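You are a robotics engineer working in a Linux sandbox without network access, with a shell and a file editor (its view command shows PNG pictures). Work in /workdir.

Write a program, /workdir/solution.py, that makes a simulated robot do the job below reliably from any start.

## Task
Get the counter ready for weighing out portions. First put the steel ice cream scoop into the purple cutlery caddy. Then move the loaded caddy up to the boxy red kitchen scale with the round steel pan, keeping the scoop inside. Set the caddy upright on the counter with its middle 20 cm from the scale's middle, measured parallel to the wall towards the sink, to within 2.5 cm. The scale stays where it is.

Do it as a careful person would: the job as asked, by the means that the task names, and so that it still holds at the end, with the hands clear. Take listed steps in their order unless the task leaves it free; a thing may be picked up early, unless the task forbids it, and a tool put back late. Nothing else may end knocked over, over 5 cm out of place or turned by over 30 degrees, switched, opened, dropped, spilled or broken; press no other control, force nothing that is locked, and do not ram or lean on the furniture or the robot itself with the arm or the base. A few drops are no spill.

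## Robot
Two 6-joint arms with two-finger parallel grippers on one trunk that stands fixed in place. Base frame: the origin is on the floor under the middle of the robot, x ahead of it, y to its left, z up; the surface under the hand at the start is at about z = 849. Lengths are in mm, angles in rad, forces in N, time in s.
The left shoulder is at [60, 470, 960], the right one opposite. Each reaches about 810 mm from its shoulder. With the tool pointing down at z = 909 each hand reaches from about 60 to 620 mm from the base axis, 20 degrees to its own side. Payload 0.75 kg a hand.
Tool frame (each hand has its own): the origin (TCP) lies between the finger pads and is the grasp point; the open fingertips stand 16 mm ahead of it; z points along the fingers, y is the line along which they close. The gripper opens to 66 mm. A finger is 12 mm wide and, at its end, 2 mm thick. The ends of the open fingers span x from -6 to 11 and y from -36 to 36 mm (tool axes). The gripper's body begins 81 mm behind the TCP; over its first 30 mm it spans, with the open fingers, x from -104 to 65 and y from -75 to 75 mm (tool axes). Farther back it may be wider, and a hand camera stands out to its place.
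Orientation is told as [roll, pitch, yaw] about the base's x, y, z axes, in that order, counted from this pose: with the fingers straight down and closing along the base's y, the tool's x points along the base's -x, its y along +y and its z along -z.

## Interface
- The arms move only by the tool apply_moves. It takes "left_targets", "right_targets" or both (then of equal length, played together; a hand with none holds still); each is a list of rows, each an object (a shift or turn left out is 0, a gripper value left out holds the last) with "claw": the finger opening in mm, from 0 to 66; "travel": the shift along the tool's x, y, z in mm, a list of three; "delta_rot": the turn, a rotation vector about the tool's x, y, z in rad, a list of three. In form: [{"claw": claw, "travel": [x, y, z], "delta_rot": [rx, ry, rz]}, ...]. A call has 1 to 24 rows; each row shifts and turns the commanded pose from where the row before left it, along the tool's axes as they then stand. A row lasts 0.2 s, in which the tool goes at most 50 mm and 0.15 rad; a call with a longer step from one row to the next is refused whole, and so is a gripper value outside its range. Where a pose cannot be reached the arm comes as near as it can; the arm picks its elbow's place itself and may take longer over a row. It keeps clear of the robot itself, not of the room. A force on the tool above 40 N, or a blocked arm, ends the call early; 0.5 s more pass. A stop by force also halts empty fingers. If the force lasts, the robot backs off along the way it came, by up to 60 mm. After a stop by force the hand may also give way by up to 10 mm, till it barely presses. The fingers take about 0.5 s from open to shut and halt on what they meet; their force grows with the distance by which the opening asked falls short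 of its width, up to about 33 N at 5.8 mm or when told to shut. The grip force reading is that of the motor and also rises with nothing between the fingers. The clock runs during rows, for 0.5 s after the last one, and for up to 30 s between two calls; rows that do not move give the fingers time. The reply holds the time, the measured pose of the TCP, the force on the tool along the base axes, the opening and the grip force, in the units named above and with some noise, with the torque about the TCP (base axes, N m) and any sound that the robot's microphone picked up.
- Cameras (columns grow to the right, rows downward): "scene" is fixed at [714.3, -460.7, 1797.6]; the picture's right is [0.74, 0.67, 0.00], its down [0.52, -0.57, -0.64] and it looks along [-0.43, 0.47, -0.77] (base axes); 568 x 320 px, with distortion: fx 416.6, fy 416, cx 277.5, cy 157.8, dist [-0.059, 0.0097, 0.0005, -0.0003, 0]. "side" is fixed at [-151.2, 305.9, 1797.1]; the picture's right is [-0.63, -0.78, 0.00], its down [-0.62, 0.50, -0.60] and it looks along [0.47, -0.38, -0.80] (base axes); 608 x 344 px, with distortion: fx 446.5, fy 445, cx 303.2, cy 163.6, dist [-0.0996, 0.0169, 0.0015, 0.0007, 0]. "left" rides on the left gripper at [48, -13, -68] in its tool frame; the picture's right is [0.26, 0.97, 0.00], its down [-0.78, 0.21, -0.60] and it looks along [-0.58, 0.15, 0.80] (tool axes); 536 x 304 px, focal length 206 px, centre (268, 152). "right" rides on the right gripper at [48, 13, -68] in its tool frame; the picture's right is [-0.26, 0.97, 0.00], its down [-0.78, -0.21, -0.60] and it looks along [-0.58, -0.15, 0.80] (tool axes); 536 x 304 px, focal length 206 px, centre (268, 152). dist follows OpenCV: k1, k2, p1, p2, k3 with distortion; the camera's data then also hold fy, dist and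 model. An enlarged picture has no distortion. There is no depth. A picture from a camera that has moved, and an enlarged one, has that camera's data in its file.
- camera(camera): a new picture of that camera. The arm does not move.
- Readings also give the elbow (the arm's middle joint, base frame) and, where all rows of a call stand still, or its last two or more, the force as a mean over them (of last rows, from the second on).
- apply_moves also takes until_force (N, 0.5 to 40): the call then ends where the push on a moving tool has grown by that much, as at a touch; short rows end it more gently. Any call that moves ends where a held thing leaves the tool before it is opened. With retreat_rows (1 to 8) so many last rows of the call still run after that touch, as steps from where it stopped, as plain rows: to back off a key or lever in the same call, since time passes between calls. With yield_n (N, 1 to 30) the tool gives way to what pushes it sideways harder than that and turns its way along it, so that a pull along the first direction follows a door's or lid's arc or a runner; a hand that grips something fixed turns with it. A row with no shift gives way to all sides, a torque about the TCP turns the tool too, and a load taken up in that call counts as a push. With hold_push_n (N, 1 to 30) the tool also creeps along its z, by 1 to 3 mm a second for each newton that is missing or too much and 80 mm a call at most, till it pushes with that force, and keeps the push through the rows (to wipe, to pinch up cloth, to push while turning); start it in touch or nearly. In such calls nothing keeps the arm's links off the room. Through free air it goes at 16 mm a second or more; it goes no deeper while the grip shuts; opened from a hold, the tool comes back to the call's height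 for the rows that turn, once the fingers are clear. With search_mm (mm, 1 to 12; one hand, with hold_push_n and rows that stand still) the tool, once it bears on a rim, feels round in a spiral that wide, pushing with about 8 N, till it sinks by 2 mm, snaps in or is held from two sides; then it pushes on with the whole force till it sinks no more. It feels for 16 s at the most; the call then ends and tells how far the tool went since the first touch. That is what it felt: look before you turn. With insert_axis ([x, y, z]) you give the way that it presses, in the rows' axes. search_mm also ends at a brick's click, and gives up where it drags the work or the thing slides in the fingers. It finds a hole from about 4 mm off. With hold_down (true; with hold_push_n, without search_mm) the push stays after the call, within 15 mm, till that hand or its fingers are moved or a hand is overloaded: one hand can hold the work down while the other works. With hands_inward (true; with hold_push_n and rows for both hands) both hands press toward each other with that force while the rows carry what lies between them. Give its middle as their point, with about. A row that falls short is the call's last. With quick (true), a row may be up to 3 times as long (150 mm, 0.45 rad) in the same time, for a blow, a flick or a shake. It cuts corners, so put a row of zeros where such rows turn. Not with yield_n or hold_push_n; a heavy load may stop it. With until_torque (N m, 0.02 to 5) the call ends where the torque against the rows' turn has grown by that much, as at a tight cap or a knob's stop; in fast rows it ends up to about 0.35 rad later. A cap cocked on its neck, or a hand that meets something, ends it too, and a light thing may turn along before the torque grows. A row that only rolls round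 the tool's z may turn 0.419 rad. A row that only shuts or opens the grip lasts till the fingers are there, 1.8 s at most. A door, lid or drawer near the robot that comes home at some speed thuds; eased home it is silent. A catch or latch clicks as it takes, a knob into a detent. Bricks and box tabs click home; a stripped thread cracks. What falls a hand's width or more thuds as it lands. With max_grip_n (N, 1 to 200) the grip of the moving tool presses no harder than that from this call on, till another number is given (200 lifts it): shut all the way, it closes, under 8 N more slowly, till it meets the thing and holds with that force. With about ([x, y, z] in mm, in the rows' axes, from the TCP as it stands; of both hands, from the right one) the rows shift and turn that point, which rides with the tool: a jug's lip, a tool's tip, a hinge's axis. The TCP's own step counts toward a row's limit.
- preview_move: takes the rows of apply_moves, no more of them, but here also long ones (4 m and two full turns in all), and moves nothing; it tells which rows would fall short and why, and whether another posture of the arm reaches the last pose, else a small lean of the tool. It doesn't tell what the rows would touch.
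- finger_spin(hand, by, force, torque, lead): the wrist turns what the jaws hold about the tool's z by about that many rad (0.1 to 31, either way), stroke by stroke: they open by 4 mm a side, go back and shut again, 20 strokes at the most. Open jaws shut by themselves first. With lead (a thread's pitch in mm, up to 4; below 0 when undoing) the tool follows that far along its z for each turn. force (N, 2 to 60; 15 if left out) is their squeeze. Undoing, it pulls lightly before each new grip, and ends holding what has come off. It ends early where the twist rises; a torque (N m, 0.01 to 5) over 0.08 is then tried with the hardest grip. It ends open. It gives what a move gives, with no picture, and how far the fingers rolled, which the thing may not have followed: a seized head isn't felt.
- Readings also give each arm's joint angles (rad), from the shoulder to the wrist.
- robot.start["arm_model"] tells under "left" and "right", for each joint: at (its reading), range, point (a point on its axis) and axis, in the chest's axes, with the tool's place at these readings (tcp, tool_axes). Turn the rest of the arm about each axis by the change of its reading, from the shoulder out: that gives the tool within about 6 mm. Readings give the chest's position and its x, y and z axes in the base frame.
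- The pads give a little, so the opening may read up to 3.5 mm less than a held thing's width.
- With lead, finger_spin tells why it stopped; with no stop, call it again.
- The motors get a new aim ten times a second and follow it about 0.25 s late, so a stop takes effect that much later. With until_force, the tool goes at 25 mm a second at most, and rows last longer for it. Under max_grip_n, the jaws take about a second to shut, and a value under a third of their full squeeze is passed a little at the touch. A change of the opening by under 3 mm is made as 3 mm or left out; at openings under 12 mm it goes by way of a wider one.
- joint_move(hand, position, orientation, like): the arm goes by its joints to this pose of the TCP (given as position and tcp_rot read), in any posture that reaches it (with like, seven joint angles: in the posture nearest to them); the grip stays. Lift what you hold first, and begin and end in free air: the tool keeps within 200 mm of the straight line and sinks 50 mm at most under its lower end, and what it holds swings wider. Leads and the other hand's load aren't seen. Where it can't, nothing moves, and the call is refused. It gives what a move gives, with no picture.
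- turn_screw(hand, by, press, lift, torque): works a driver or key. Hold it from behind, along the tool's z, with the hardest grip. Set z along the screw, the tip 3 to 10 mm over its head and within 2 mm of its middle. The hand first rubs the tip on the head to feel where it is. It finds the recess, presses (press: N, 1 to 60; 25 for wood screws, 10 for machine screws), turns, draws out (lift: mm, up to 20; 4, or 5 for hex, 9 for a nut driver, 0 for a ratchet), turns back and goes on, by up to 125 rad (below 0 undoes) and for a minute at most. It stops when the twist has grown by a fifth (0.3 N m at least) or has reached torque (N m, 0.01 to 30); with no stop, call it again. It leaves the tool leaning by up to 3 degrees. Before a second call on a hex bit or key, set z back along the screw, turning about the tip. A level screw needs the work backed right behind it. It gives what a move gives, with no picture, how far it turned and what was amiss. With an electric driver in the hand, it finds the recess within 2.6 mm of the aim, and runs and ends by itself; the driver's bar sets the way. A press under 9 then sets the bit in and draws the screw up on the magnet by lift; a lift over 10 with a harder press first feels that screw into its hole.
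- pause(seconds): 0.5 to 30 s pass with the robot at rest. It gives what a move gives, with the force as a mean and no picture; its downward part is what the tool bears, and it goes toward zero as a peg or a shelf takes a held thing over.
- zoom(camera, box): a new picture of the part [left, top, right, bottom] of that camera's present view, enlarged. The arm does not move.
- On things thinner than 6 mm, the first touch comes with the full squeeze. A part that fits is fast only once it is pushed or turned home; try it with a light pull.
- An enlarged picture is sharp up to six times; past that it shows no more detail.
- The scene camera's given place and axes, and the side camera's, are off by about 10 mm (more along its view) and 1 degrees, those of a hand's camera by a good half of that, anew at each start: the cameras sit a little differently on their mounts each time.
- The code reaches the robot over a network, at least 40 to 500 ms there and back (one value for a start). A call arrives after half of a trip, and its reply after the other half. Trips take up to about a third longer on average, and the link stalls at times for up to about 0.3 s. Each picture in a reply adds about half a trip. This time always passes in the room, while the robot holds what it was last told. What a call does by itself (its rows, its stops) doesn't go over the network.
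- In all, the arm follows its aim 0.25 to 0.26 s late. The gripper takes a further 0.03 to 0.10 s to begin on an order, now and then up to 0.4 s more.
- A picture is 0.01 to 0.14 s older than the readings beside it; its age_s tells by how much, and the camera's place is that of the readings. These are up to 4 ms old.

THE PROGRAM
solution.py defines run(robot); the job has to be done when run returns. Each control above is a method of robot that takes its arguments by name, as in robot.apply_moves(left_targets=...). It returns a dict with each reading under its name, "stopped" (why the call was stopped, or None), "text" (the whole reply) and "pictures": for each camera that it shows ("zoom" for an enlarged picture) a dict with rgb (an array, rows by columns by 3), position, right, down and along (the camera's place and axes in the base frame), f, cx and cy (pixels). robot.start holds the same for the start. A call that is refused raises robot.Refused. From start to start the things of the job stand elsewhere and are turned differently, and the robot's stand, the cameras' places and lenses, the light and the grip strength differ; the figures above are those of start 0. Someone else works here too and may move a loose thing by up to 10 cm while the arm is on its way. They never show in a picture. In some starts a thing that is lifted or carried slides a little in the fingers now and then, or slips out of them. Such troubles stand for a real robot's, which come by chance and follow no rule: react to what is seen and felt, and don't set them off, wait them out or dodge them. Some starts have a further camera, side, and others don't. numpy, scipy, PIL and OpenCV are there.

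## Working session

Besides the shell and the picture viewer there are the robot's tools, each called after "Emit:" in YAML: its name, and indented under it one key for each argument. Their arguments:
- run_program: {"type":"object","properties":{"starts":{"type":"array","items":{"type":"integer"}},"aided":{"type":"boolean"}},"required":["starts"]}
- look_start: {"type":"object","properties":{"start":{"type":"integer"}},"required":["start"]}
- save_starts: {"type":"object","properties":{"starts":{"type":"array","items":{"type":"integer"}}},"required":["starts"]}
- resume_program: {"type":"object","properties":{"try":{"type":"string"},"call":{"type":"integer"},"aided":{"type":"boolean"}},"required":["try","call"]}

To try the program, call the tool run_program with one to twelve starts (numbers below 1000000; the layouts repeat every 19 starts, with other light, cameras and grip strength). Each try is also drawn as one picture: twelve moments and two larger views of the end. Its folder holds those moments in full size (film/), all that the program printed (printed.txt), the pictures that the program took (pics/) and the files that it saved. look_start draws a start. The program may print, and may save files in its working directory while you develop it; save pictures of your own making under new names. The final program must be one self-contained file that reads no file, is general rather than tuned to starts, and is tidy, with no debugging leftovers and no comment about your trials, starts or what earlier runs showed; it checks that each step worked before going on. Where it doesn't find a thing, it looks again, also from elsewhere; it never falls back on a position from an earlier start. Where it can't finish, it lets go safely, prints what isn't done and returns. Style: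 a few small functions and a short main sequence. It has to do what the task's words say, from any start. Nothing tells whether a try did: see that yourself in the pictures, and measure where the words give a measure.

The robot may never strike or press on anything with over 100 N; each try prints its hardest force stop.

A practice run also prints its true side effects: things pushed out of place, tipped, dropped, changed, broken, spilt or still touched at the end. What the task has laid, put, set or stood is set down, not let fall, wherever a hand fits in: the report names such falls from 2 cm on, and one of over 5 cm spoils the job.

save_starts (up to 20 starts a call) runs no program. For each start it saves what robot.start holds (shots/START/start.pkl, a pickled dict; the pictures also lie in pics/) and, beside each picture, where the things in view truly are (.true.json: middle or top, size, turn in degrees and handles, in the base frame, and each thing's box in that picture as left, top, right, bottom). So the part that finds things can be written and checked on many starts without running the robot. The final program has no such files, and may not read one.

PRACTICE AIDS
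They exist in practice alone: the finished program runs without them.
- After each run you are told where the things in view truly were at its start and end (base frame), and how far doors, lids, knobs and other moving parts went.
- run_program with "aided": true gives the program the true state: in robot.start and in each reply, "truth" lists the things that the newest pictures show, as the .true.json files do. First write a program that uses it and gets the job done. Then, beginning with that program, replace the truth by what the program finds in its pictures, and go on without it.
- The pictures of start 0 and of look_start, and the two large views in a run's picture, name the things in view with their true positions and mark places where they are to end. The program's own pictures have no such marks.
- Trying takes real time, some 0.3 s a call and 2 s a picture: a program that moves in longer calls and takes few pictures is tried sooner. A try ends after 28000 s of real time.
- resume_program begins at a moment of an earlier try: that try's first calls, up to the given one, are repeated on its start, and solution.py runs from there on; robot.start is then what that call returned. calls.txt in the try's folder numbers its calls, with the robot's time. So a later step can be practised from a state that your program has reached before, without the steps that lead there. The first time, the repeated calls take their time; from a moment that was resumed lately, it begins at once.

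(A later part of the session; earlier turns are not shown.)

View /workdir/v/a.png

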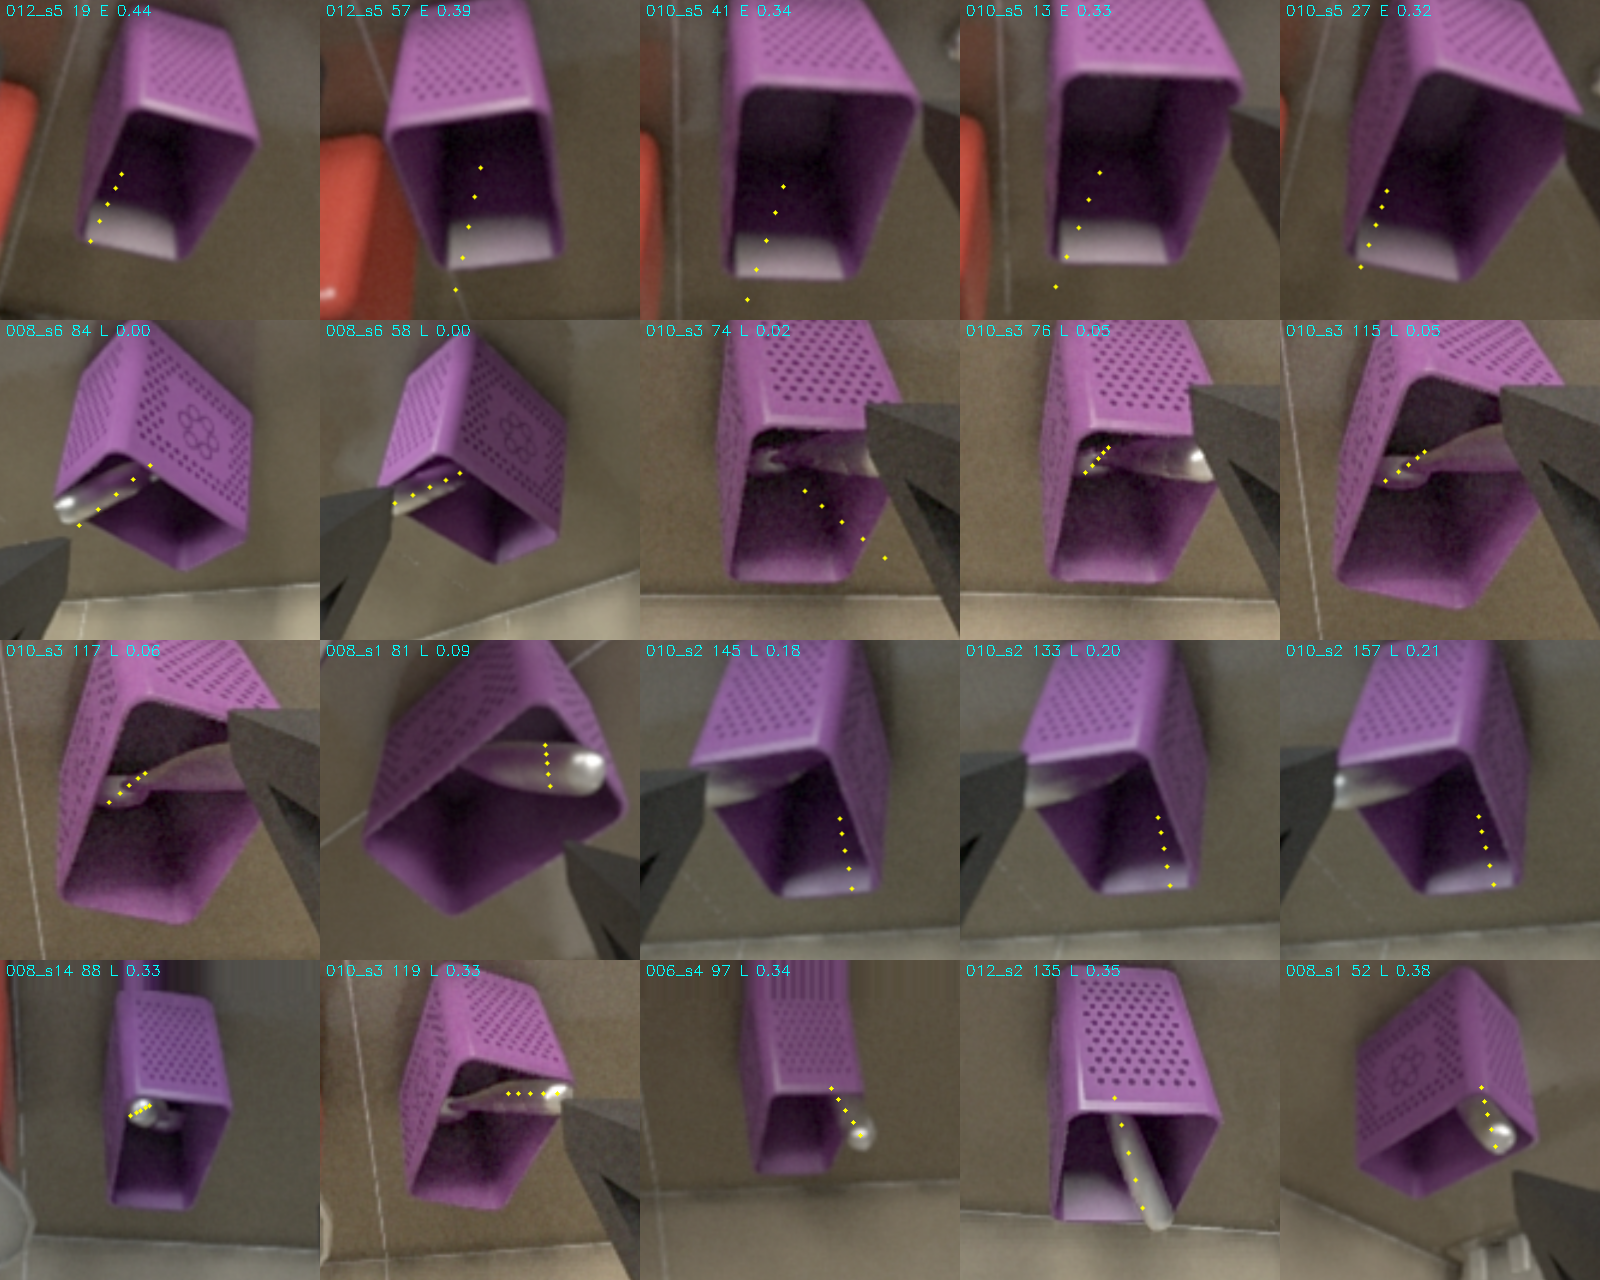

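```bash
cd /workdir; ls; wc -l p*.py dev.py; cat mk.sh rep.sh
```

```text
calib.py
data.py
dev.py
dev_aided.py
dump.py
exp1.py
final.py
lib0.py
log.txt
logs.py
main0.py
main_aided.py
mk.sh
mont.py
old
p1_geom.py
p2_hand.py
p3_see.py
p3b_find.py
p4_plan.py
p5_job.py
pics
rep.sh
runs
see0.py
shots
show.py
solution.py
start0
t1.py
t10.py
t11.py
t12.py
t13.py
t14.py
t15.py
t16.py
t17.py
t18.py
t19.py
t2.py
t20.py
t21.py
t22.py
t3.py
t4.py
t5.py
t6.py
t7.py
t8.py
t9.py
v
viz.py
  129 p1_geom.py
  155 p2_hand.py
  103 p3_see.py
  166 p3b_find.py
  149 p4_plan.py
  310 p5_job.py
   81 dev.py
 1093 total
#!/bin/sh
cat p1_geom.py p2_hand.py p3_see.py p3b_find.py p4_plan.py p5_job.py > final.py
cat final.py dev.py > solution.py
#!/bin/sh
# short report of runs
for d in "$@"; do echo "== $d"; grep -vE "look caddy .* caddy|claw (56|44|50)|over (scoop|scale)|look scale" runs/$d/log.txt | sed 's/stopped in row//; s/; the commanded.*//' | cut -c1-135; done
```

```bash
cd /workdir; cat p1_geom.py p2_hand.py p3_see.py
```

```text
"""Put the ice cream scoop into the cutlery caddy, then set the caddy beside the scale.

Lengths are in mm and angles in rad. A pose is a 4x4 matrix in the base frame, and the
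place of a thing on the counter is (x, y, yaw).
"""
from collections import namedtuple
from contextlib import suppress
from itertools import chain

import cv2
import numpy as np
from scipy.optimize import least_squares
from scipy.spatial.transform import Rotation, Slerp

COUNTER_Z, COUNTER_DEPTH = 849.0, 530.0
RIM_Z, CADDY_HALF = COUNTER_Z + 132.0, np.array([66.0, 43.5])
AXIS_Z = COUNTER_Z + 13.0           # axis of the lying scoop; its x runs from handle to bowl
BOWL_X, BOWL_R = 71.0, 24.0
GOAL_OFFSET = np.array([0.0, 200.0])  # from the scale's middle along the wall, towards the sink
UPPER_ARM, FOREARM, WRIST_TO_TCP = 305.9, 300.0, 200.0
JOINT_RANGE = np.array([[-1.6, -1.0, -9, -2.2, 0.2, -3.05], [1.6, 1.417, 9, 2.2, 2.2, 3.05]])
OPEN, PINCH = 66.0, 44.0              # finger openings: all the way, and astride the caddy's wall


class Mishap(Exception):
    """A step went wrong; it may be tried again."""


# ---------------------------------------------------------------- geometry

def grid(*axes):
    return [a.ravel() for a in np.meshgrid(*axes, indexing="ij")]


def turn(rotvec):
    return Rotation.from_rotvec(rotvec).as_matrix()


def frame(x=0.0, y=0.0, z=0.0, roll=0.0, pitch=0.0, yaw=0.0):
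    """A pose, or an array of poses where the arguments are arrays."""
    v = np.stack(np.broadcast_arrays(x, y, z, roll, pitch, yaw), -1).astype(float)
    pose = np.tile(np.eye(4), v.shape[:-1] + (1, 1))
    angles = v[..., 3:].reshape(-1, 3)
    pose[..., :3, :3] = Rotation.from_euler("xyz", angles).as_matrix().reshape(v.shape[:-1] + (3, 3))
    pose[..., :3, 3] = v[..., :3]
    return pose


def standing(place, z=0.0):
    return frame(place[0], place[1], z, yaw=place[2])


def place_of(pose):
    return np.stack([pose[..., 0, 3], pose[..., 1, 3], np.arctan2(pose[..., 1, 0], pose[..., 0, 0])], -1)


def raised(pose, height=60.0):
    return frame(z=height) @ pose


def backed(tool, height=60.0, slant=0.55):
    """The tool pose raised, and drawn back by about that share of its lean."""
    pose = raised(tool, height)
    pose[..., :2, 3] -= slant * height * pose[..., :2, 2]
    return pose


def rotated(pose, rotvec):
    """The pose turned on the spot about the base's axes."""
    pose = np.array(pose)
    pose[..., :3, :3] = turn(rotvec) @ pose[..., :3, :3]
    return pose


def moved(pose, points):
    return points @ np.swapaxes(pose[..., :3, :3], -1, -2) + pose[..., None, :3, 3]


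def balls(xs, ys, zs, radius=0.0):
    """Rows of (x, y, z, radius), from which bodies are made for clearance checks."""
    return np.column_stack(grid(xs, ys, zs, [radius])).astype(float)


def carried(body, grip):
    """A held thing's body in the tool frame; grip is the tool's pose in the thing's frame."""
    points = moved(np.linalg.inv(grip), body[:, :3])
    return np.concatenate([points, np.broadcast_to(body[:, 3:], points.shape[:-1] + (1,))], -1)


def rounded_ring(half_x, half_y, radius, z):
    corner, angle = grid(np.arange(4) * np.pi / 2, np.linspace(0, np.pi / 2, 5))
    side_x, side_y = np.sign(np.cos(corner + np.pi / 4)), np.sign(np.sin(corner + np.pi / 4))
    return np.column_stack([(half_x - radius) * side_x + radius * np.cos(corner + angle),
                            (half_y - radius) * side_y + radius * np.sin(corner + angle),
                            np.full(len(angle), z)])


def solid(place, half_x, half_y, low, high, radius=0.0):
    """An obstacle: an upright box with rounded upright edges."""
    half = np.array([half_x - radius, half_y - radius, (high - low) / 2])
    return np.linalg.inv(standing(place, (low + high) / 2)), half, radius


def clearance(points, radii, solids):
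    """The least gap between the balls (last axis) and the solids; below 0 where they overlap."""
    gap = np.full(points.shape[:-2], np.inf)
    for inverse, half, radius in solids:
        d = np.abs(points @ inverse[:3, :3].T + inverse[:3, 3]) - half
        side = np.hypot(np.maximum(d[..., 0], 0), np.maximum(d[..., 1], 0)) - radius
        side += np.minimum(np.maximum(d[..., 0], d[..., 1]), 0)
        apart = np.hypot(np.maximum(side, 0), np.maximum(d[..., 2], 0))
        apart += np.minimum(np.maximum(side, d[..., 2]), 0)
        gap = np.minimum(gap, (apart - radii).min(-1))
    return gap


def fingers(opening):
    rows = (([2], 10, 4), ([-6, 6], -20, 8), ([-14, 14], -50, 12))
    return np.vstack([balls(xs, [-opening / 2 - r, opening / 2 + r], [z], r) for xs, z, r in rows])


DOWN = frame(pitch=np.pi)
PALM = np.vstack([balls([-35, 35], [-70, -35, 0, 35, 70], [-86], 6),
                  balls([-90, -55], [-15, 15], [-96, -125], 15),
                  balls([48], [-15, 15], [-68, -100], 16),
                  balls([0], [0], [-125, -165], 42)])
FINGER_ENDS = balls([-6, 11], [-20, 20], [16])[:, :3]
SCOOP_BODY = np.vstack([balls([-82, -50, -15, 20], [0], [0], 13), balls([BOWL_X], [0], [0], BOWL_R)])
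CADDY_BODY = balls([-58, 0, 58], [-36, 0, 36], [COUNTER_Z + 60, RIM_Z - 10], 9)


# ---------------------------------------------------------------- arms

class Hand:
    """One arm: its kinematics, its moves and its camera."""

    def __init__(self, robot, side):
        self.robot, self.side, self.reading = robot, side, robot.start
        self.shoulder = np.add(robot.start["chest position"], robot.start["arm_model"][side]["point"][1])
        self.skew = np.zeros(3)      # the true orientation against the read one, as last seen
        self.aim = self.pose()       # the commanded pose, as the robot reads it
        self.front = fingers(OPEN)   # the fingers and what they hold, as balls in the tool frame
        self.lens = robot.start["pictures"][side]
        self.mount = np.linalg.inv(self.aim) @ camera_pose(self.lens)

    def pose(self):
        read = frame(*self.reading[self.side + "_position"], *self.reading[self.side + "_tcp_rot"])
        return rotated(read @ DOWN, self.skew)

    def width(self):
        return self.reading[self.side + "_width"]

    def joints(self, tool):
        """Joint angles for tool poses, and how far inside the arm's range they are (about mm)."""
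        tool = rotated(tool, -self.skew)
        wrist = tool[..., :3, 3] - WRIST_TO_TCP * tool[..., :3, 2] - self.shoulder
        span = np.linalg.norm(wrist, axis=-1)
        waist = np.arctan2(wrist[..., 1], wrist[..., 0])
        slope = np.arccos(wrist[..., 2] / span)
        upper, fore = (np.arccos(np.clip((a * a + span ** 2 - b * b) / (2 * a * span), -1, 1))
                       for a, b in ((UPPER_ARM, FOREARM), (FOREARM, UPPER_ARM)))
        m = np.swapaxes(frame(pitch=slope + fore, yaw=waist), -1, -2) @ tool
        q = np.stack([waist, slope - upper, slope + fore, np.arctan2(m[..., 1, 2], m[..., 0, 2]),
                      np.arccos(np.clip(m[..., 2, 2], -1, 1)), np.arctan2(m[..., 2, 1], -m[..., 2, 0])], -1)
        to_stops = np.minimum(q - JOINT_RANGE[0], JOINT_RANGE[1] - q).min(-1)
        return q, np.minimum(UPPER_ARM + FOREARM - 4 - span, 200 * to_stops)

    def links(self, q):
        """Elbow, wrist and tool pose for joint angles."""
        q = np.moveaxis(q, -1, 0)
        elbow = self.shoulder + UPPER_ARM * frame(pitch=q[1], yaw=q[0])[..., :3, 2]
        forearm = frame(pitch=q[2], yaw=q[0])
        wrist = elbow + FOREARM * forearm[..., :3, 2]
        tool = forearm @ frame(pitch=q[4], yaw=q[3]) @ frame(yaw=q[5])
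        tool[..., :3, 3] = wrist + WRIST_TO_TCP * tool[..., :3, 2]
        return elbow, wrist, rotated(tool, self.skew)

    def room(self, q, solids, front):
        """Clearance from the solids of forearm, gripper and the balls in front of it, if any."""
        elbow, wrist, tool = self.links(q)
        forearm = np.stack([elbow + t * (wrist - elbow) for t in (0, 0.25, 0.5, 0.75, 1)], -2)
        body = PALM if front is None else np.vstack([PALM, front])
        return np.minimum(clearance(forearm, 35, solids), clearance(moved(tool, body[:, :3]), body[:, 3], solids))

    def margin(self, tools, solids, front=None):
        """How safely the tool poses can be taken: the lesser of joint range and clearance."""
        q, margin = self.joints(tools)
        ok = margin > 0
        if ok.any():
            margin[ok] = np.minimum(margin[ok], self.room(q[ok], solids, front))
        return margin

    def send(self, rows, **options):
        for first in range(0, len(rows), 24):
            self.reading = self.robot.apply_moves(**{self.side + "_targets": rows[first:first + 24]}, **options)
            if self.reading["stopped"] or "out of reach" in self.reading["text"]:
                self.aim = rotated(self.pose(), -self.skew)
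                if self.reading["stopped"]:
                    raise Mishap(self.reading["stopped"])
                return

    def rest(self):
        """Make the measured pose the commanded one, so that the rows start from a known pose."""
        position, orientation, joints = (self.reading[self.side + key] for key in ("_position", "_tcp_rot", "_joint angles"))
        self.aim = rotated(self.pose(), -self.skew)
        with suppress(self.robot.Refused):
            self.reading = self.robot.joint_move(hand=self.side, position=position, orientation=orientation, like=joints)

    def follow(self, path, step):
        """Lead the commanded pose through the poses of path, by at most step mm a row."""
        path = np.concatenate([self.aim[None], rotated(np.reshape(path, (-1, 4, 4)), -self.skew)])
        points, turns = path[:, :3, 3], Rotation.from_matrix(path[:, :3, :3])
        lengths = np.maximum(np.linalg.norm(np.diff(points, axis=0), axis=1),
                             250 * (turns[:-1].inv() * turns[1:]).magnitude())
        marks = np.r_[0, np.cumsum(lengths + 1e-6)]
        stops = np.linspace(0, marks[-1], int(marks[-1] / step) + 2)
        points = np.column_stack([np.interp(stops, marks, axis) for axis in points.T])
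        turns = Slerp(marks, turns)(stops)
        shifts = turns[:-1].inv().apply(np.diff(points, axis=0))
        twists = (turns[:-1].inv() * turns[1:]).as_rotvec()
        self.aim = path[-1]
        self.send([{"travel": s.tolist(), "delta_rot": t.tolist()} for s, t in zip(shifts, twists)] + [{}])

    def nudge(self, goal):
        """Move by what the measured pose lacks of goal, which makes up for sag and friction."""
        pose, aim = self.pose(), rotated(self.aim, self.skew)
        aim[:3, :3] = goal[:3, :3] @ pose[:3, :3].T @ aim[:3, :3]
        aim[:3, 3] = goal[:3, 3] + np.clip(aim[:3, 3] - pose[:3, 3], -45, 45)
        self.follow(aim, 15)

    def settle(self, goal, within=4.0):
        for _ in range(5):
            self.nudge(goal)
            if np.linalg.norm(self.pose()[:3, 3] - goal[:3, 3]) < within:
                break

    def swing(self, goal, solids):
        """Go to goal along the curve in joint space that keeps best clear of the solids."""
        self.rest()
        start, end = self.joints(self.pose())[0], self.joints(goal)[0]
        bends = np.random.default_rng(0).normal(size=(300, 1, 6)) * np.linspace(0, 0.6, 300)[:, None, None]
        t = np.linspace(0, 1, 21)[:, None]
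        q = start + t * (end - start) + 4 * t * (1 - t) * bends
        tools = self.links(q)[2]
        gap, slack = self.room(q, solids, self.front), self.joints(tools)[1]
        wanted = np.minimum(45, np.minimum(gap[0, 0] + 400 * t[:, 0], gap[0, -1] + 400 * (1 - t[:, 0])))
        cost = (np.maximum(wanted - gap, 0) ** 2 + 4 * np.maximum(15 - slack, 0) ** 2).sum(1)
        best = (cost + 600 * (bends ** 2).sum((1, 2))).argmin()
        if gap[best].min() < min(0, gap[0, 0] - 5, gap[0, -1] - 5):
            raise Mishap("no clear way for the %s arm" % self.side)
        self.follow(tools[best, 1:], 35 if self.width() > 40 else 25)

    def touch_down(self, goal):
        """Lower the tool to goal and press lightly on till it bears; returns its height over goal."""
        self.nudge(raised(goal, 25))
        self.nudge(raised(goal, 12))
        down = -self.aim[2, :3]
        for calls in range(8):
            before = self.pose()[2, 3]
            self.send([{}] * 6, hold_push_n=2, insert_axis=down.tolist())
            height = self.pose()[2, 3]
            self.aim = raised(self.aim, height - before)
            if calls and before - height < 2 or height < goal[2, 3] - 25:
                break
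        return height - goal[2, 3]

    def claw(self, opening):
        self.send([{"claw": opening}, {}, {}])

    def release(self, opening):
        """Open the fingers that far, rise straight off the thing and open them all the way."""
        self.claw(opening)
        self.front = fingers(OPEN)
        self.settle(raised(self.pose(), 30), 12)
        self.settle(backed(self.pose(), 40), 12)
        self.claw(OPEN)

    def picture(self):
        """A picture from the hand's camera, with the camera's orientation set right."""
        holding = self.width() < 40
        pic = prepared(self.robot.camera(camera=self.side)["pictures"][self.side], self.side, holding)
        if not holding:
            self.skew = camera_skew(pic, self.skew)
        return skewed(pic, self.skew)


# ---------------------------------------------------------------- seeing

# Where the open fingers may show in the left hand's picture; the right one is its mirror image.
FINGER_OUTLINES = ([(0, 88), (215, 70), (218, 110), (135, 304), (0, 304)],
                   [(325, 135), (345, 110), (536, 175), (536, 304), (350, 304)])
FINGER_GAP = [(248, 150), (290, 150), (292, 301), (188, 301)]   # what shows between them when they hold the scoop
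# Points whose hull is the coloured part of each thing, in the thing's own frame.
HULLS = {"caddy": np.vstack([rounded_ring(67.5, 45, 13, COUNTER_Z + z) for z in (3, 131)]),
         "scale": np.vstack([rounded_ring(75, 75, 19, COUNTER_Z + z) for z in (10, 152)]),
         "cloth": np.array([(x, y, z) for y in (-138, 138) for x, z in
                            ((-130, 1040), (-95, 1085), (-40, 1120), (30, 1134), (156, 1126))], float)}
# What a picture of each thing should show.
OUTLINES = {"caddy": np.vstack([HULLS["caddy"], rounded_ring(75, 52, 13, RIM_Z + 35)]), "scale": HULLS["scale"],
            "scoop": balls([-105, 0, 105], [-30, 30], [AXIS_Z])[:, :3]}
FIRST_YAWS = {"caddy": (0, 0.8, 1.57, -0.8), "scale": (0, 0.5, -0.5), "cloth": (0,)}
BOWL_MOUTH = frame(BOWL_X, 0, 7, pitch=-0.12)

Sighting = namedtuple("Sighting", "place share outline cost")


def camera_pose(pic):
    pose = np.eye(4)
    pose[:3] = np.column_stack([pic["right"], pic["down"], pic["along"], pic["position"]])
    return pose


def clear_view(camera, shape, holding=False):
    """Mask of the pixels that no finger hides."""
    clear = np.zeros(shape[:2], np.uint8)
    if holding:
        cv2.fillPoly(clear, [np.int32(FINGER_GAP)], 1)
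    else:
        clear[2:-2, 2:-2] = 1
    if camera in ("left", "right") and not holding:
        cv2.fillPoly(clear, [np.int32(outline) for outline in FINGER_OUTLINES], 0)
    return (clear[:, ::-1] if camera == "right" else clear) > 0


def prepared(pic, camera, holding=False):
    return dict(pic, camera=camera, pose=camera_pose(pic), clear=clear_view(camera, pic["rgb"].shape, holding))


def skewed(pic, rotvec, lift=0.0):
    """The picture with its camera turned about the point where the fingers meet, and lifted."""
    pose = pic["pose"].copy()
    pivot = pose[:3, 3] + 85 * pose[:3, 2]
    pose[:3, :3] = turn(rotvec) @ pose[:3, :3]
    pose[:3, 3] = pivot - 85 * pose[:3, 2] + [0, 0, lift]
    return dict(pic, pose=pose)


def project(pic, points):
    local = (points - pic["pose"][..., None, :3, 3]) @ pic["pose"][..., :3, :3]
    u = np.clip(local[..., :2] / np.maximum(local[..., 2:], 1.0), -5, 5)
    if "dist" in pic:
        r2 = np.minimum((u * u).sum(-1, keepdims=True), 1.5)
        u = u * (1 + pic["dist"][0] * r2 + pic["dist"][1] * r2 * r2)
    return u * [pic["f"], pic.get("fy", pic["f"])] + [pic["cx"] - 0.5, pic["cy"] - 0.5]


def rays(pic, pixels):
    u = (pixels + 0.5 - np.array([pic["cx"], pic["cy"]])) / pic["f"]
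    ray = np.concatenate([u, np.ones(u.shape[:-1] + (1,))], -1) @ pic["pose"][:3, :3].T
    return ray / np.linalg.norm(ray, axis=-1, keepdims=True)


def sample(image, pixels):
    """The image's values at the pixels; zero outside it."""
    u, v = np.moveaxis(np.rint(pixels).astype(int), -1, 0)
    inside = (u >= 0) & (v >= 0) & (u < image.shape[1]) & (v < image.shape[0])
    values = image[v * inside, u * inside]
    values[~inside] = 0
    return values


def camera_skew(pic, expected):
    """The camera's error of orientation, from the room's edges along and across the wall and upright."""
    grey = cv2.cvtColor(pic["rgb"], cv2.COLOR_RGB2GRAY)
    grey = np.clip(150 * np.sqrt(grey / (np.median(grey) + 1)), 0, 255).astype(np.uint8)
    lines = cv2.createLineSegmentDetector(0, 0.9, 0.6, 1.0).detect(grey)[0]
    if lines is None:
        return expected
    lines = lines.reshape(-1, 2, 2).astype(float)
    length = np.linalg.norm(lines[:, 1] - lines[:, 0], axis=1)
    keep = (length > 18) & sample(bare(pic), lines.mean(1))
    lines, length = lines[keep], length[keep]
    normal = np.cross(rays(pic, lines[:, 0]), rays(pic, lines[:, 1]))
    normal /= np.linalg.norm(normal, axis=1, keepdims=True)
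    middle = rays(pic, lines.mean(1))

    def misfit(skew, slack):
        back = turn(skew).T
        off = np.abs(normal @ back) / np.sqrt(np.maximum(1 - (middle @ back) ** 2, 0.05))
        off = off.min(1) / (slack * np.hypot(0.003, 0.4 / length))
        return np.r_[off * np.sqrt(np.minimum(length, 120) / 25 / (1 + off * off / 2)), (skew - expected) / 0.03]

    fits = []
    for start in expected + 0.05 * np.vstack([np.zeros(3), np.eye(3), -np.eye(3)]):
        rough = least_squares(misfit, start, args=(3,), x_scale=0.01, max_nfev=25)
        fits.append(least_squares(misfit, rough.x, args=(1,), x_scale=0.01, max_nfev=25))
    return min(fits, key=lambda fit: fit.cost).x
```

```bash
cd /workdir; cat p3b_find.py
```

```text
def tinted(pic, name):
    """Mask of the pixels that have the thing's colour."""
    r, g, b = cv2.GaussianBlur(pic["rgb"].astype(np.float32), (0, 0), 0.7).transpose(2, 0, 1)
    if name == "caddy":
        return np.minimum(r, b) - g > 0.17 * (np.maximum(r, b) + 10)
    if name == "scale":
        return (r - 2 * g + b > 0.3 * (r + 10)) & (b - g < 0.2 * (r - g))
    return b - np.maximum(r, g) > 0.33 * (b + 10)


def bare(pic):
    """Mask of the pixels that show neither a finger nor a coloured thing."""
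    coloured = np.any([tinted(pic, name) for name in HULLS], 0).astype(np.uint8)
    coloured = cv2.morphologyEx(coloured, cv2.MORPH_OPEN, np.ones((3, 3)))
    return pic["clear"] & (cv2.dilate(coloured, np.ones((7, 7))) == 0)


def beyond(pixels, shape):
    """How far each pixel lies outside the hull of the shape's pixels."""
    hull = shape[cv2.convexHull(shape.astype(np.float32), returnPoints=False)[:, 0]]
    edge = np.roll(hull, -1, 0) - hull
    normal = edge[:, ::-1] * [1, -1] / np.maximum(np.hypot(*edge.T), 1e-9)[:, None]
    return (pixels @ normal.T - (hull * normal).sum(1)).max(-1)


def hull_area(pixels):
    return cv2.contourArea(cv2.convexHull(pixels.astype(np.float32))) + 1


def fit_boxes(pic, outlines, starts, leeway):
    """Places that make the things' shapes run along their outlines, parts of which may be hidden."""
    def shapes(v):
        view = skewed(pic, v[:3], v[3])
        return [project(view, moved(standing(p), HULLS[name])) for name, p in zip(outlines, v[4:].reshape(-1, 3))]

    def misfit(v, rough):
        parts = [v[:4] / [0.012, 0.02, 0.012, 8], ((v[4:].reshape(-1, 3) - starts) / leeway).ravel()]
        for outline, shape in zip(outlines.values(), shapes(v)):
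            off = (beyond(outline, shape) + 0.75) / (np.sqrt(len(outline)) / 2 if rough else 1)
            off = np.where(off > 0, np.sqrt(np.log1p(off * off)), off / np.sqrt(1 + off * off / 2))
            parts.append(off * np.sqrt(80 / len(off)))
        return np.concatenate(parts)

    v = np.r_[np.zeros(4), np.ravel(starts)]
    for rough in (True, False):
        fit = least_squares(misfit, v, args=(rough,), x_scale=[0.005] * 3 + [3] + [3, 3, 0.03] * len(starts), max_nfev=20)
        v = fit.x
    return fit.cost, v[4:].reshape(-1, 3), shapes(v)


def near_counter(place):
    return 200 < place[0] < 900 and abs(place[1]) < 850


def find_box(pic, name, guess=None):
    """Where the caddy, the scale or the cloth shows in the picture, or None."""
    mask = cv2.morphologyEx(tinted(pic, name).astype(np.uint8), cv2.MORPH_CLOSE, np.ones((3, 3)))
    blobs = []
    for contour in sorted(cv2.findContours(mask, cv2.RETR_EXTERNAL, cv2.CHAIN_APPROX_NONE)[0], key=cv2.contourArea):
        ray = rays(pic, contour[:, 0].mean(0))
        spot = pic["pose"][:3, 3] + ray * (HULLS[name][:, 2].mean() - pic["pose"][2, 3]) / min(ray[2], -0.01)
        if cv2.contourArea(contour) > 150 and near_counter(spot):
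            blobs.append((contour[:, 0].astype(float), spot[:2]))
    if not blobs:
        return None
    pixels = np.vstack([blob for blob, spot in blobs if np.linalg.norm(spot - blobs[-1][1]) < 130])
    outline = pixels[(beyond(pixels, pixels) > -1.5 - len(pixels) / 400) & sample(pic["clear"], pixels)]
    if len(outline) < 25:
        return None
    if guess is None:
        fits = [fit_boxes(pic, {name: outline}, [np.r_[blobs[-1][1], yaw]], [200, 200, 0.5]) for yaw in FIRST_YAWS[name]]
    else:
        fits = [fit_boxes(pic, {name: outline}, [guess], [15, 15, 0.06])]
    cost, (place,), (shape,) = min(fits, key=lambda fit: fit[0])
    return Sighting(place, hull_area(pixels) / hull_area(shape), outline, cost) if near_counter(place) else None


def top_view(pic, image, xs, ys, z):
    """The image as it would show from straight above, were all of it at height z."""
    points = np.stack(np.broadcast_arrays(xs[:, None], ys, z), -1)
    return cv2.remap(image.astype(np.uint8), project(pic, points).astype(np.float32), None, cv2.INTER_LINEAR)


def find_edge(pic):
    """x of the inner side of the pale strip along the counter's front, or None."""
    xs, ys = np.arange(150, 700, 4.0), np.arange(-600, 500, 10.0)
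    grey, seen = (top_view(pic, image, xs, ys, COUNTER_Z) for image in (pic["rgb"].mean(-1), bare(pic)))
    level = np.array([np.quantile(row[ok > 0], 0.25) if ok.sum() > 10 else 0 for row, ok in zip(grey, seen)])
    strip = (level > 1.7 * np.median(level[(xs > 430) & (level > 0)])) & (xs < 430)
    return xs[strip].max() if strip.any() else None


def scoop_stencil(yaw, pitch):
    """The lying scoop from above, on a grid of that pitch: positive on it, negative around it."""
    x, y = np.meshgrid(*[np.arange(-120, 120.1, pitch)] * 2, indexing="ij")
    along, across = x * np.cos(yaw) + y * np.sin(yaw), y * np.cos(yaw) - x * np.sin(yaw)
    s = np.clip(along, -84, 50)
    handle = np.hypot(along - s, across) - np.interp(s, [-84, -45, -15, 15, 50], [11, 14, 12, 8.5, 8])
    gap = np.minimum(handle, np.hypot(along - BOWL_X, across) - BOWL_R)
    on, around = gap < 0, (gap > 3) & (gap < 17)
    return (on / on.sum() - around / around.sum()).astype(np.float32)


def find_scoop(pic, is_free, guess, reach, pitch, least_seen=1.0):
    """(score, place) of the best match for the lying scoop within reach (x, y, yaw) of the guess.
    What the picture doesn't show of it counts against it only below the share least_seen."""
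    xs, ys = (np.arange(m - r - 120, m + r + 120, pitch) for m, r in zip(guess[:2], reach))
    rgb = top_view(pic, pic["rgb"], xs, ys, AXIS_Z)
    seen = (top_view(pic, bare(pic), xs, ys, AXIS_Z) > 0) & is_free(xs, ys)
    if seen.mean() < 0.02:
        return 0.0, None
    filled = np.where(seen[..., None], rgb, np.median(rgb[seen], axis=0).astype(np.uint8))
    smooth = cv2.GaussianBlur(rgb.astype(np.float32), (0, 0), 1.2 / pitch)
    light = np.log((smooth + 8) / (cv2.medianBlur(filled, int(90 / pitch) | 1) + np.float32(8)))
    small, large = (np.ones((int(size / pitch) | 1,) * 2) for size in (6, 10))
    busy = cv2.morphologyEx(light.mean(-1), cv2.MORPH_GRADIENT, small)
    busy = cv2.erode(cv2.morphologyEx(busy, cv2.MORPH_CLOSE, large), small)
    cool = 1.7 * light[..., 2] - 0.7 * light[..., 0]
    steel = (np.clip(np.maximum(cool / 0.35, busy / 0.45), 0, 1) - 0.45) * seen
    yaws, scores = guess[2] + np.arange(-reach[2], reach[2], np.radians(2 * pitch)), []
    for stencil in (scoop_stencil(yaw, pitch) for yaw in yaws):
        share = cv2.matchTemplate(np.float32(seen), np.abs(stencil) / 2, cv2.TM_CCORR)
        scores.append(cv2.matchTemplate(np.float32(steel), stencil, cv2.TM_CCORR) / np.maximum(share, least_seen))
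    k, i, j = np.unravel_index(np.argmax(scores), np.shape(scores))
    return np.max(scores), np.array([xs[i] + 120, ys[j] + 120, yaws[k]])


def find_held_scoop(pic, tool, grip):
    """(score, grip) as the glinting mouth of the bowl shows it; the scoop may have swung in the fingers."""
    swing, aside = grid(np.radians(np.arange(-20, 52, 0.5)), np.arange(-14, 15, 2))
    poses = frame(grip[0, 3], aside, pitch=swing) @ frame(-grip[0, 3])
    angle, radius = grid(np.radians(np.arange(0, 360, 20)), [11, 21])
    mouth = moved(BOWL_MOUTH, np.column_stack([radius * np.cos(angle), radius * np.sin(angle), 0 * angle]))
    on = project(pic, moved(tool @ np.linalg.inv(grip) @ poses, mouth))
    lip = on[:, (radius == 21) & (np.cos(angle) > -0.2)]
    around = np.concatenate([lip + [0, 5], lip + 0.3 * (lip - on.mean(1, keepdims=True)) + [0, 5]], 1)
    green = cv2.GaussianBlur(pic["rgb"][..., 1].astype(np.float32), (0, 0), 0.7)
    light = np.log((green + 25) / (np.median(green) + 25))
    busy = cv2.morphologyEx(np.maximum(light, 0), cv2.MORPH_GRADIENT, np.ones((1, 7)))
    steel = np.clip(busy / 0.5, 0, 1) * ~tinted(pic, "caddy")
    scores = sample(steel, on).mean(1) - sample(steel, around).mean(1)
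    best = (scores - (aside / 50) ** 2).argmax()
    return scores[best], np.linalg.inv(poses[best]) @ grip


def leaning_handles():
    """All the ways the scoop may lean in the caddy, each as points along its handle in the caddy's frame."""
    rim = [(x, y) for x in np.linspace(-52, 52, 11) for y in np.linspace(-30, 30, 7) if abs(x) > 51 or abs(y) > 29]
    x, y, k = grid(np.linspace(-42, 42, 7), np.linspace(-20, 20, 3), np.arange(len(rim)))
    bowl = np.column_stack([x, y, np.full(len(k), COUNTER_Z + BOWL_R)])
    axis = np.column_stack([np.array(rim)[k], np.full(len(k), RIM_Z)]) - bowl
    axis /= np.linalg.norm(axis, axis=1, keepdims=True)
    return (bowl[:, None] + np.linspace(75, 155, 5)[:, None] * axis[:, None])[axis[:, 2] < 0.97]


def handle_scores(pic, handles):
    """How well a pale handle that ends there shows for each of these ways of leaning."""
    angle = np.radians(np.arange(0, 360, 30))
    circle = np.column_stack([np.cos(angle), np.sin(angle)]) @ pic["pose"][:3, :2].T
    on, around = (project(pic, handles[:, 3:, None] + radius * circle) for radius in (6, 23))
    white = cv2.GaussianBlur(pic["rgb"].astype(np.float32), (0, 0), 1).min(-1)
    steel = np.clip((white + 10) / (np.median(white[bare(pic)]) + 10) - 0.8, 0, 1) * ~tinted(pic, "caddy") * pic["clear"]
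    around = np.sort(sample(steel, around), -1)
    return sample(steel, on).mean((1, 2)) - (around[:, 0, :7].mean(1) + around[:, 1, :10].mean(1)) / 2 - 0.5 * around[:, 1, 7:9].mean(1)
```

```bash
cd /workdir; cat p4_plan.py
```

```text
# ---------------------------------------------------------------- planning

ENOUGH = 40.0   # a margin above this makes a plan no better
LEAST = 8.0     # a plan needs this margin


def scoop_grips(along, leans, flips):
    """Tool poses in the scoop's frame that take it by the handle, and a cost for each."""
    x, lean, roll, flip = grid(along, np.radians(leans), np.radians([-10, 0, 10]), flips)
    grips = frame(x, roll=roll) @ frame(pitch=lean) @ frame(yaw=flip) @ DOWN
    grips[:, 2, 3] = COUNTER_Z - AXIS_Z - moved(grips, FINGER_ENDS)[..., 2].min(1)
    return grips, 10 * np.abs(lean) + 40 * np.abs(roll)


def pick_margin(cell, hand, tools):
    """The margin for coming straight down on the scoop at these tool poses."""
    solids = cell.solids()
    above = hand.margin(np.stack([raised(tools, 70), backed(tools, 70, 1.2)]), solids, fingers(OPEN)).min(0)
    beside = clearance(moved(tools, fingers(OPEN)[:, :3]), fingers(OPEN)[:, 3], solids[1:])
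    return np.min([hand.margin(tools, solids), above, beside], 0)


def ways_in(cell, hand, grips):
    """For each grip, ways of the scoop into the caddy, bowl first: tool poses above, halfway and
    at the bottom, and a merit for each way. Best is a handle that leans into a corner on the sink's
    side, where it leaves the other walls free to grip."""
    lean, corner, spin = grid(np.radians([-22, -11, 11, 22]), [-0.5, 0.5], np.radians(np.arange(0, 360, 15)))
    upended = frame(pitch=np.pi / 2 - lean, yaw=corner) @ frame(roll=spin) @ frame(-BOWL_X)
    stages = ((0, RIM_Z + BOWL_R + 25), (15, RIM_Z - 40), (60, COUNTER_Z + BOWL_R + 4))
    ways = np.stack([standing(cell.places["caddy"]) @ frame(shift * lean, z=z) @ upended for shift, z in stages], 1)
    tools = ways[None] @ grips[:, None, None]
    margin = hand.margin(tools, cell.solids(), fingers(30) - [0, 0, 0, 18]).min(2)
    cost = 60 * (np.radians(22) - np.abs(lean)) + 15 * (ways[:, 0, 1, 0] > 0)
    return tools, np.where(margin > LEAST, np.minimum(margin, ENOUGH) - cost, -np.inf)


def free_spots(cell):
    """Poses in which the scoop could be laid on the counter."""
    caddy, cloth = cell.places["caddy"], cell.places.get("cloth", [0, 600])
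    x, y, yaw = grid(np.arange(70, 330, 30), np.arange(caddy[1] - 240, cloth[1] - 270, 30), np.radians(np.arange(0, 360, 20)))
    spots = frame(cell.edge + x, y, AXIS_Z, yaw=yaw)
    body = moved(spots, SCOOP_BODY[:, :3])
    free = clearance(body, SCOOP_BODY[:, 3], cell.solids()[1:]) > 35
    return spots[free & (body[..., 0].min(1) > cell.edge + 45)]


def plan_scoop(cell):
    """(hand, grip, spot): spot is None if this grip puts the scoop in, else where to lay it for a better one."""
    scoop = standing(cell.places["scoop"], AXIS_Z)
    spots = np.concatenate([scoop[None], free_spots(cell)])
    grips, cost = scoop_grips([-62], [-40, -30, -20], [0])   # these let the camera see the bowl and the caddy
    merit = np.full((2, len(spots), len(grips)), -np.inf)
    for hand, table in zip(cell.hands, merit):
        way_in = ways_in(cell, hand, grips)[1].max(1)
        ok = way_in > -np.inf
        margin = pick_margin(cell, hand, spots[:, None] @ grips[ok])
        table[:, ok] = np.where(margin > LEAST, np.minimum(margin, way_in[ok] + 10) + 0.2 * way_in[ok] - cost[ok], -np.inf)
    side, k = np.unravel_index(merit[:, 0].argmax(), merit[:, 0].shape)
    best, plan = merit[side, 0, k], (cell.hands[side], grips[k], None)
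    good = np.argsort(-merit.max((0, 2)))[:400]
    spots, onward = spots[good], merit.max((0, 2))[good]
    bonus = 0.2 * onward - np.linalg.norm(spots[:, :3, 3] - scoop[:3, 3], axis=1) / 60 - 22
    grips, cost = scoop_grips([-45, -20], [-40, -30, -15, 0, 15, 30, 40], [0, np.pi])
    for hand in cell.hands:
        here = np.minimum(pick_margin(cell, hand, scoop @ grips), ENOUGH)
        for k in np.argsort(cost - here)[:16]:
            margin = np.minimum(pick_margin(cell, hand, spots @ grips[k]), here[k])
            total = np.where(margin > LEAST, np.minimum(margin - cost[k], onward) + bonus, -np.inf)
            if total.max() > best:
                best, plan = total.max(), (hand, grips[k], spots[total.argmax()])
    if best == -np.inf:
        raise Mishap("the scoop can't be brought to the caddy from where it lies")
    return plan


def caddy_grips():
    """Tool poses in the caddy's frame that pinch a wall: as the fingers come down, and once the caddy
    has turned into line with them; and a cost for each."""
    yaw, shift, lean, twist, flip = grid(np.arange(4) * np.pi / 2, np.arange(-30, 31, 10), np.radians(np.arange(-50, 51, 10)),
                                         np.radians([-16, 0, 16]), [0, np.pi])
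    short = np.abs(np.sin(yaw)) > 0.5
    length, across = np.where(short, CADDY_HALF[::-1, None], CADDY_HALF[:, None])
    opened, shut = (frame(yaw=yaw) @ frame(shift, across, RIM_Z - 14, pitch=lean, yaw=angle) @ frame(yaw=flip) @ DOWN
                    for angle in (twist, 0))
    # The leaning inner finger must come out over the next wall.
    fits = length - shift * np.sign(lean) > 31 * np.tan(np.abs(lean) + 0.28) + 10
    fits &= np.abs(shift) < length - 25
    return opened[fits], shut[fits], (12 * np.abs(lean) + 0.35 * np.abs(shift) + 10 * short + 50 * np.abs(twist))[fits]


def carry_path(start, end, count):
    """Poses of the caddy on a straight way, just above the counter, from one place to another."""
    x, y, yaw = np.moveaxis(np.linspace(start, end, count), -1, 0)
    twist = (yaw[-1] - yaw[0] + np.pi) % (2 * np.pi) - np.pi
    return frame(x, y, 22.0, yaw=np.linspace(yaw[0], yaw[0] + twist, count))


def plan_caddy(cell, shift):
    """(hand, opened grip, shut grip, end): the end place is shifted that far, or by as much of it as one
    grip allows, and may be turned."""
    caddy = cell.places["caddy"]
    opened, shut, cost = caddy_grips()
    tools, inner = standing(caddy) @ opened, fingers(PINCH)
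    starts = place_of(tools @ np.linalg.inv(shut))
    handle = np.min([clearance(moved(backed(tools, z), inner[:, :3]), inner[:, 3], cell.handle_solids()) for z in (0, 25, 50)], 0)
    others = cell.solids(without="caddy")
    body = np.vstack([CADDY_BODY, np.r_[cell.handle[-1], 13]])
    for share in (1.0, 0.75, 0.5, 0.25):
        best, plan = -np.inf, None
        for hand in cell.hands:
            here = hand.margin(np.stack([tools, backed(tools)]), cell.solids()).min(0)
            here = np.minimum(here, 1.5 * handle + 8)
            ok = np.flatnonzero(here > LEAST)
            for yaw in np.radians([0, -20, 20, -45, 45, -70, 70, -90, 90]) if len(ok) else ():
                end = caddy + np.r_[share * shift, yaw]
                path, there = carry_path(starts[ok], end, 7), standing(end) @ shut[ok]
                margin = hand.margin(np.concatenate([path @ shut[ok], [there, backed(there)]]), others).min(0)
                passing = clearance(moved(path, body[:, :3]), body[:, 3], others).min(0) + 10
                margin = np.min([margin, here[ok], passing], 0)
                merit = np.where(margin > LEAST, np.minimum(margin, ENOUGH) - cost[ok] - 15 * abs(yaw), -np.inf)
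                if merit.max() > best:
                    k = ok[merit.argmax()]
                    best, plan = merit.max(), (hand, opened[k], shut[k], end)
        if plan:
            return plan
    raise Mishap("the caddy can't be taken where it stands")


def view_poses(cell, hand, names, steepness):
    """Tool poses from which the hand's camera may look at these things, and a merit for each:
    best are safe and near ones that show them whole, looking down at about that angle."""
    things = [moved(standing(cell.places[name]), OUTLINES[name]) for name in names]
    middle = np.mean([thing.mean(0) for thing in things], 0)
    bearing = np.arctan2(*(middle - hand.shoulder)[1::-1])
    yaw, tilt, distance, ahead = grid(bearing + np.radians(np.arange(-75, 76, 15)), np.radians(np.arange(-10, 61, 10)),
                                      np.arange(280, 740, 40), [0.2, 0.3, 0.45, 0.6, 0.75])
    tools = frame(pitch=-tilt, yaw=yaw) @ DOWN
    sight = (tools @ frame(pitch=-ahead) @ frame(roll=hand.mount[1, 3] / 90))[:, :3, 2]   # through the fingers' gap
    eyes = middle - distance[:, None] * sight
    tools[:, :3, 3] = eyes - tools[:, :3, :3] @ hand.mount[:3, 3]
    clear = cv2.erode(clear_view(hand.side, hand.lens["rgb"].shape).astype(np.uint8), np.ones((25, 25)))
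    seen = sample(clear, project(dict(hand.lens, pose=tools @ hand.mount), np.vstack(things))).mean(1)
    solids, t = cell.solids(), np.linspace(0.35, 1, 8)[:, None]
    in_sight = np.min([clearance((1 - t) * thing.mean(0) + t * eyes[:, None], 0, solids) for thing in things], 0)
    margin = hand.margin(tools, solids, hand.front)
    merit = 0.5 * np.minimum(margin, 50) + 200 * seen + np.minimum(in_sight, 30) - distance / 8
    return tools, np.where(margin > 22, merit - 50 * np.abs(np.arcsin(-sight[:, 2]) - steepness), -np.inf)
```

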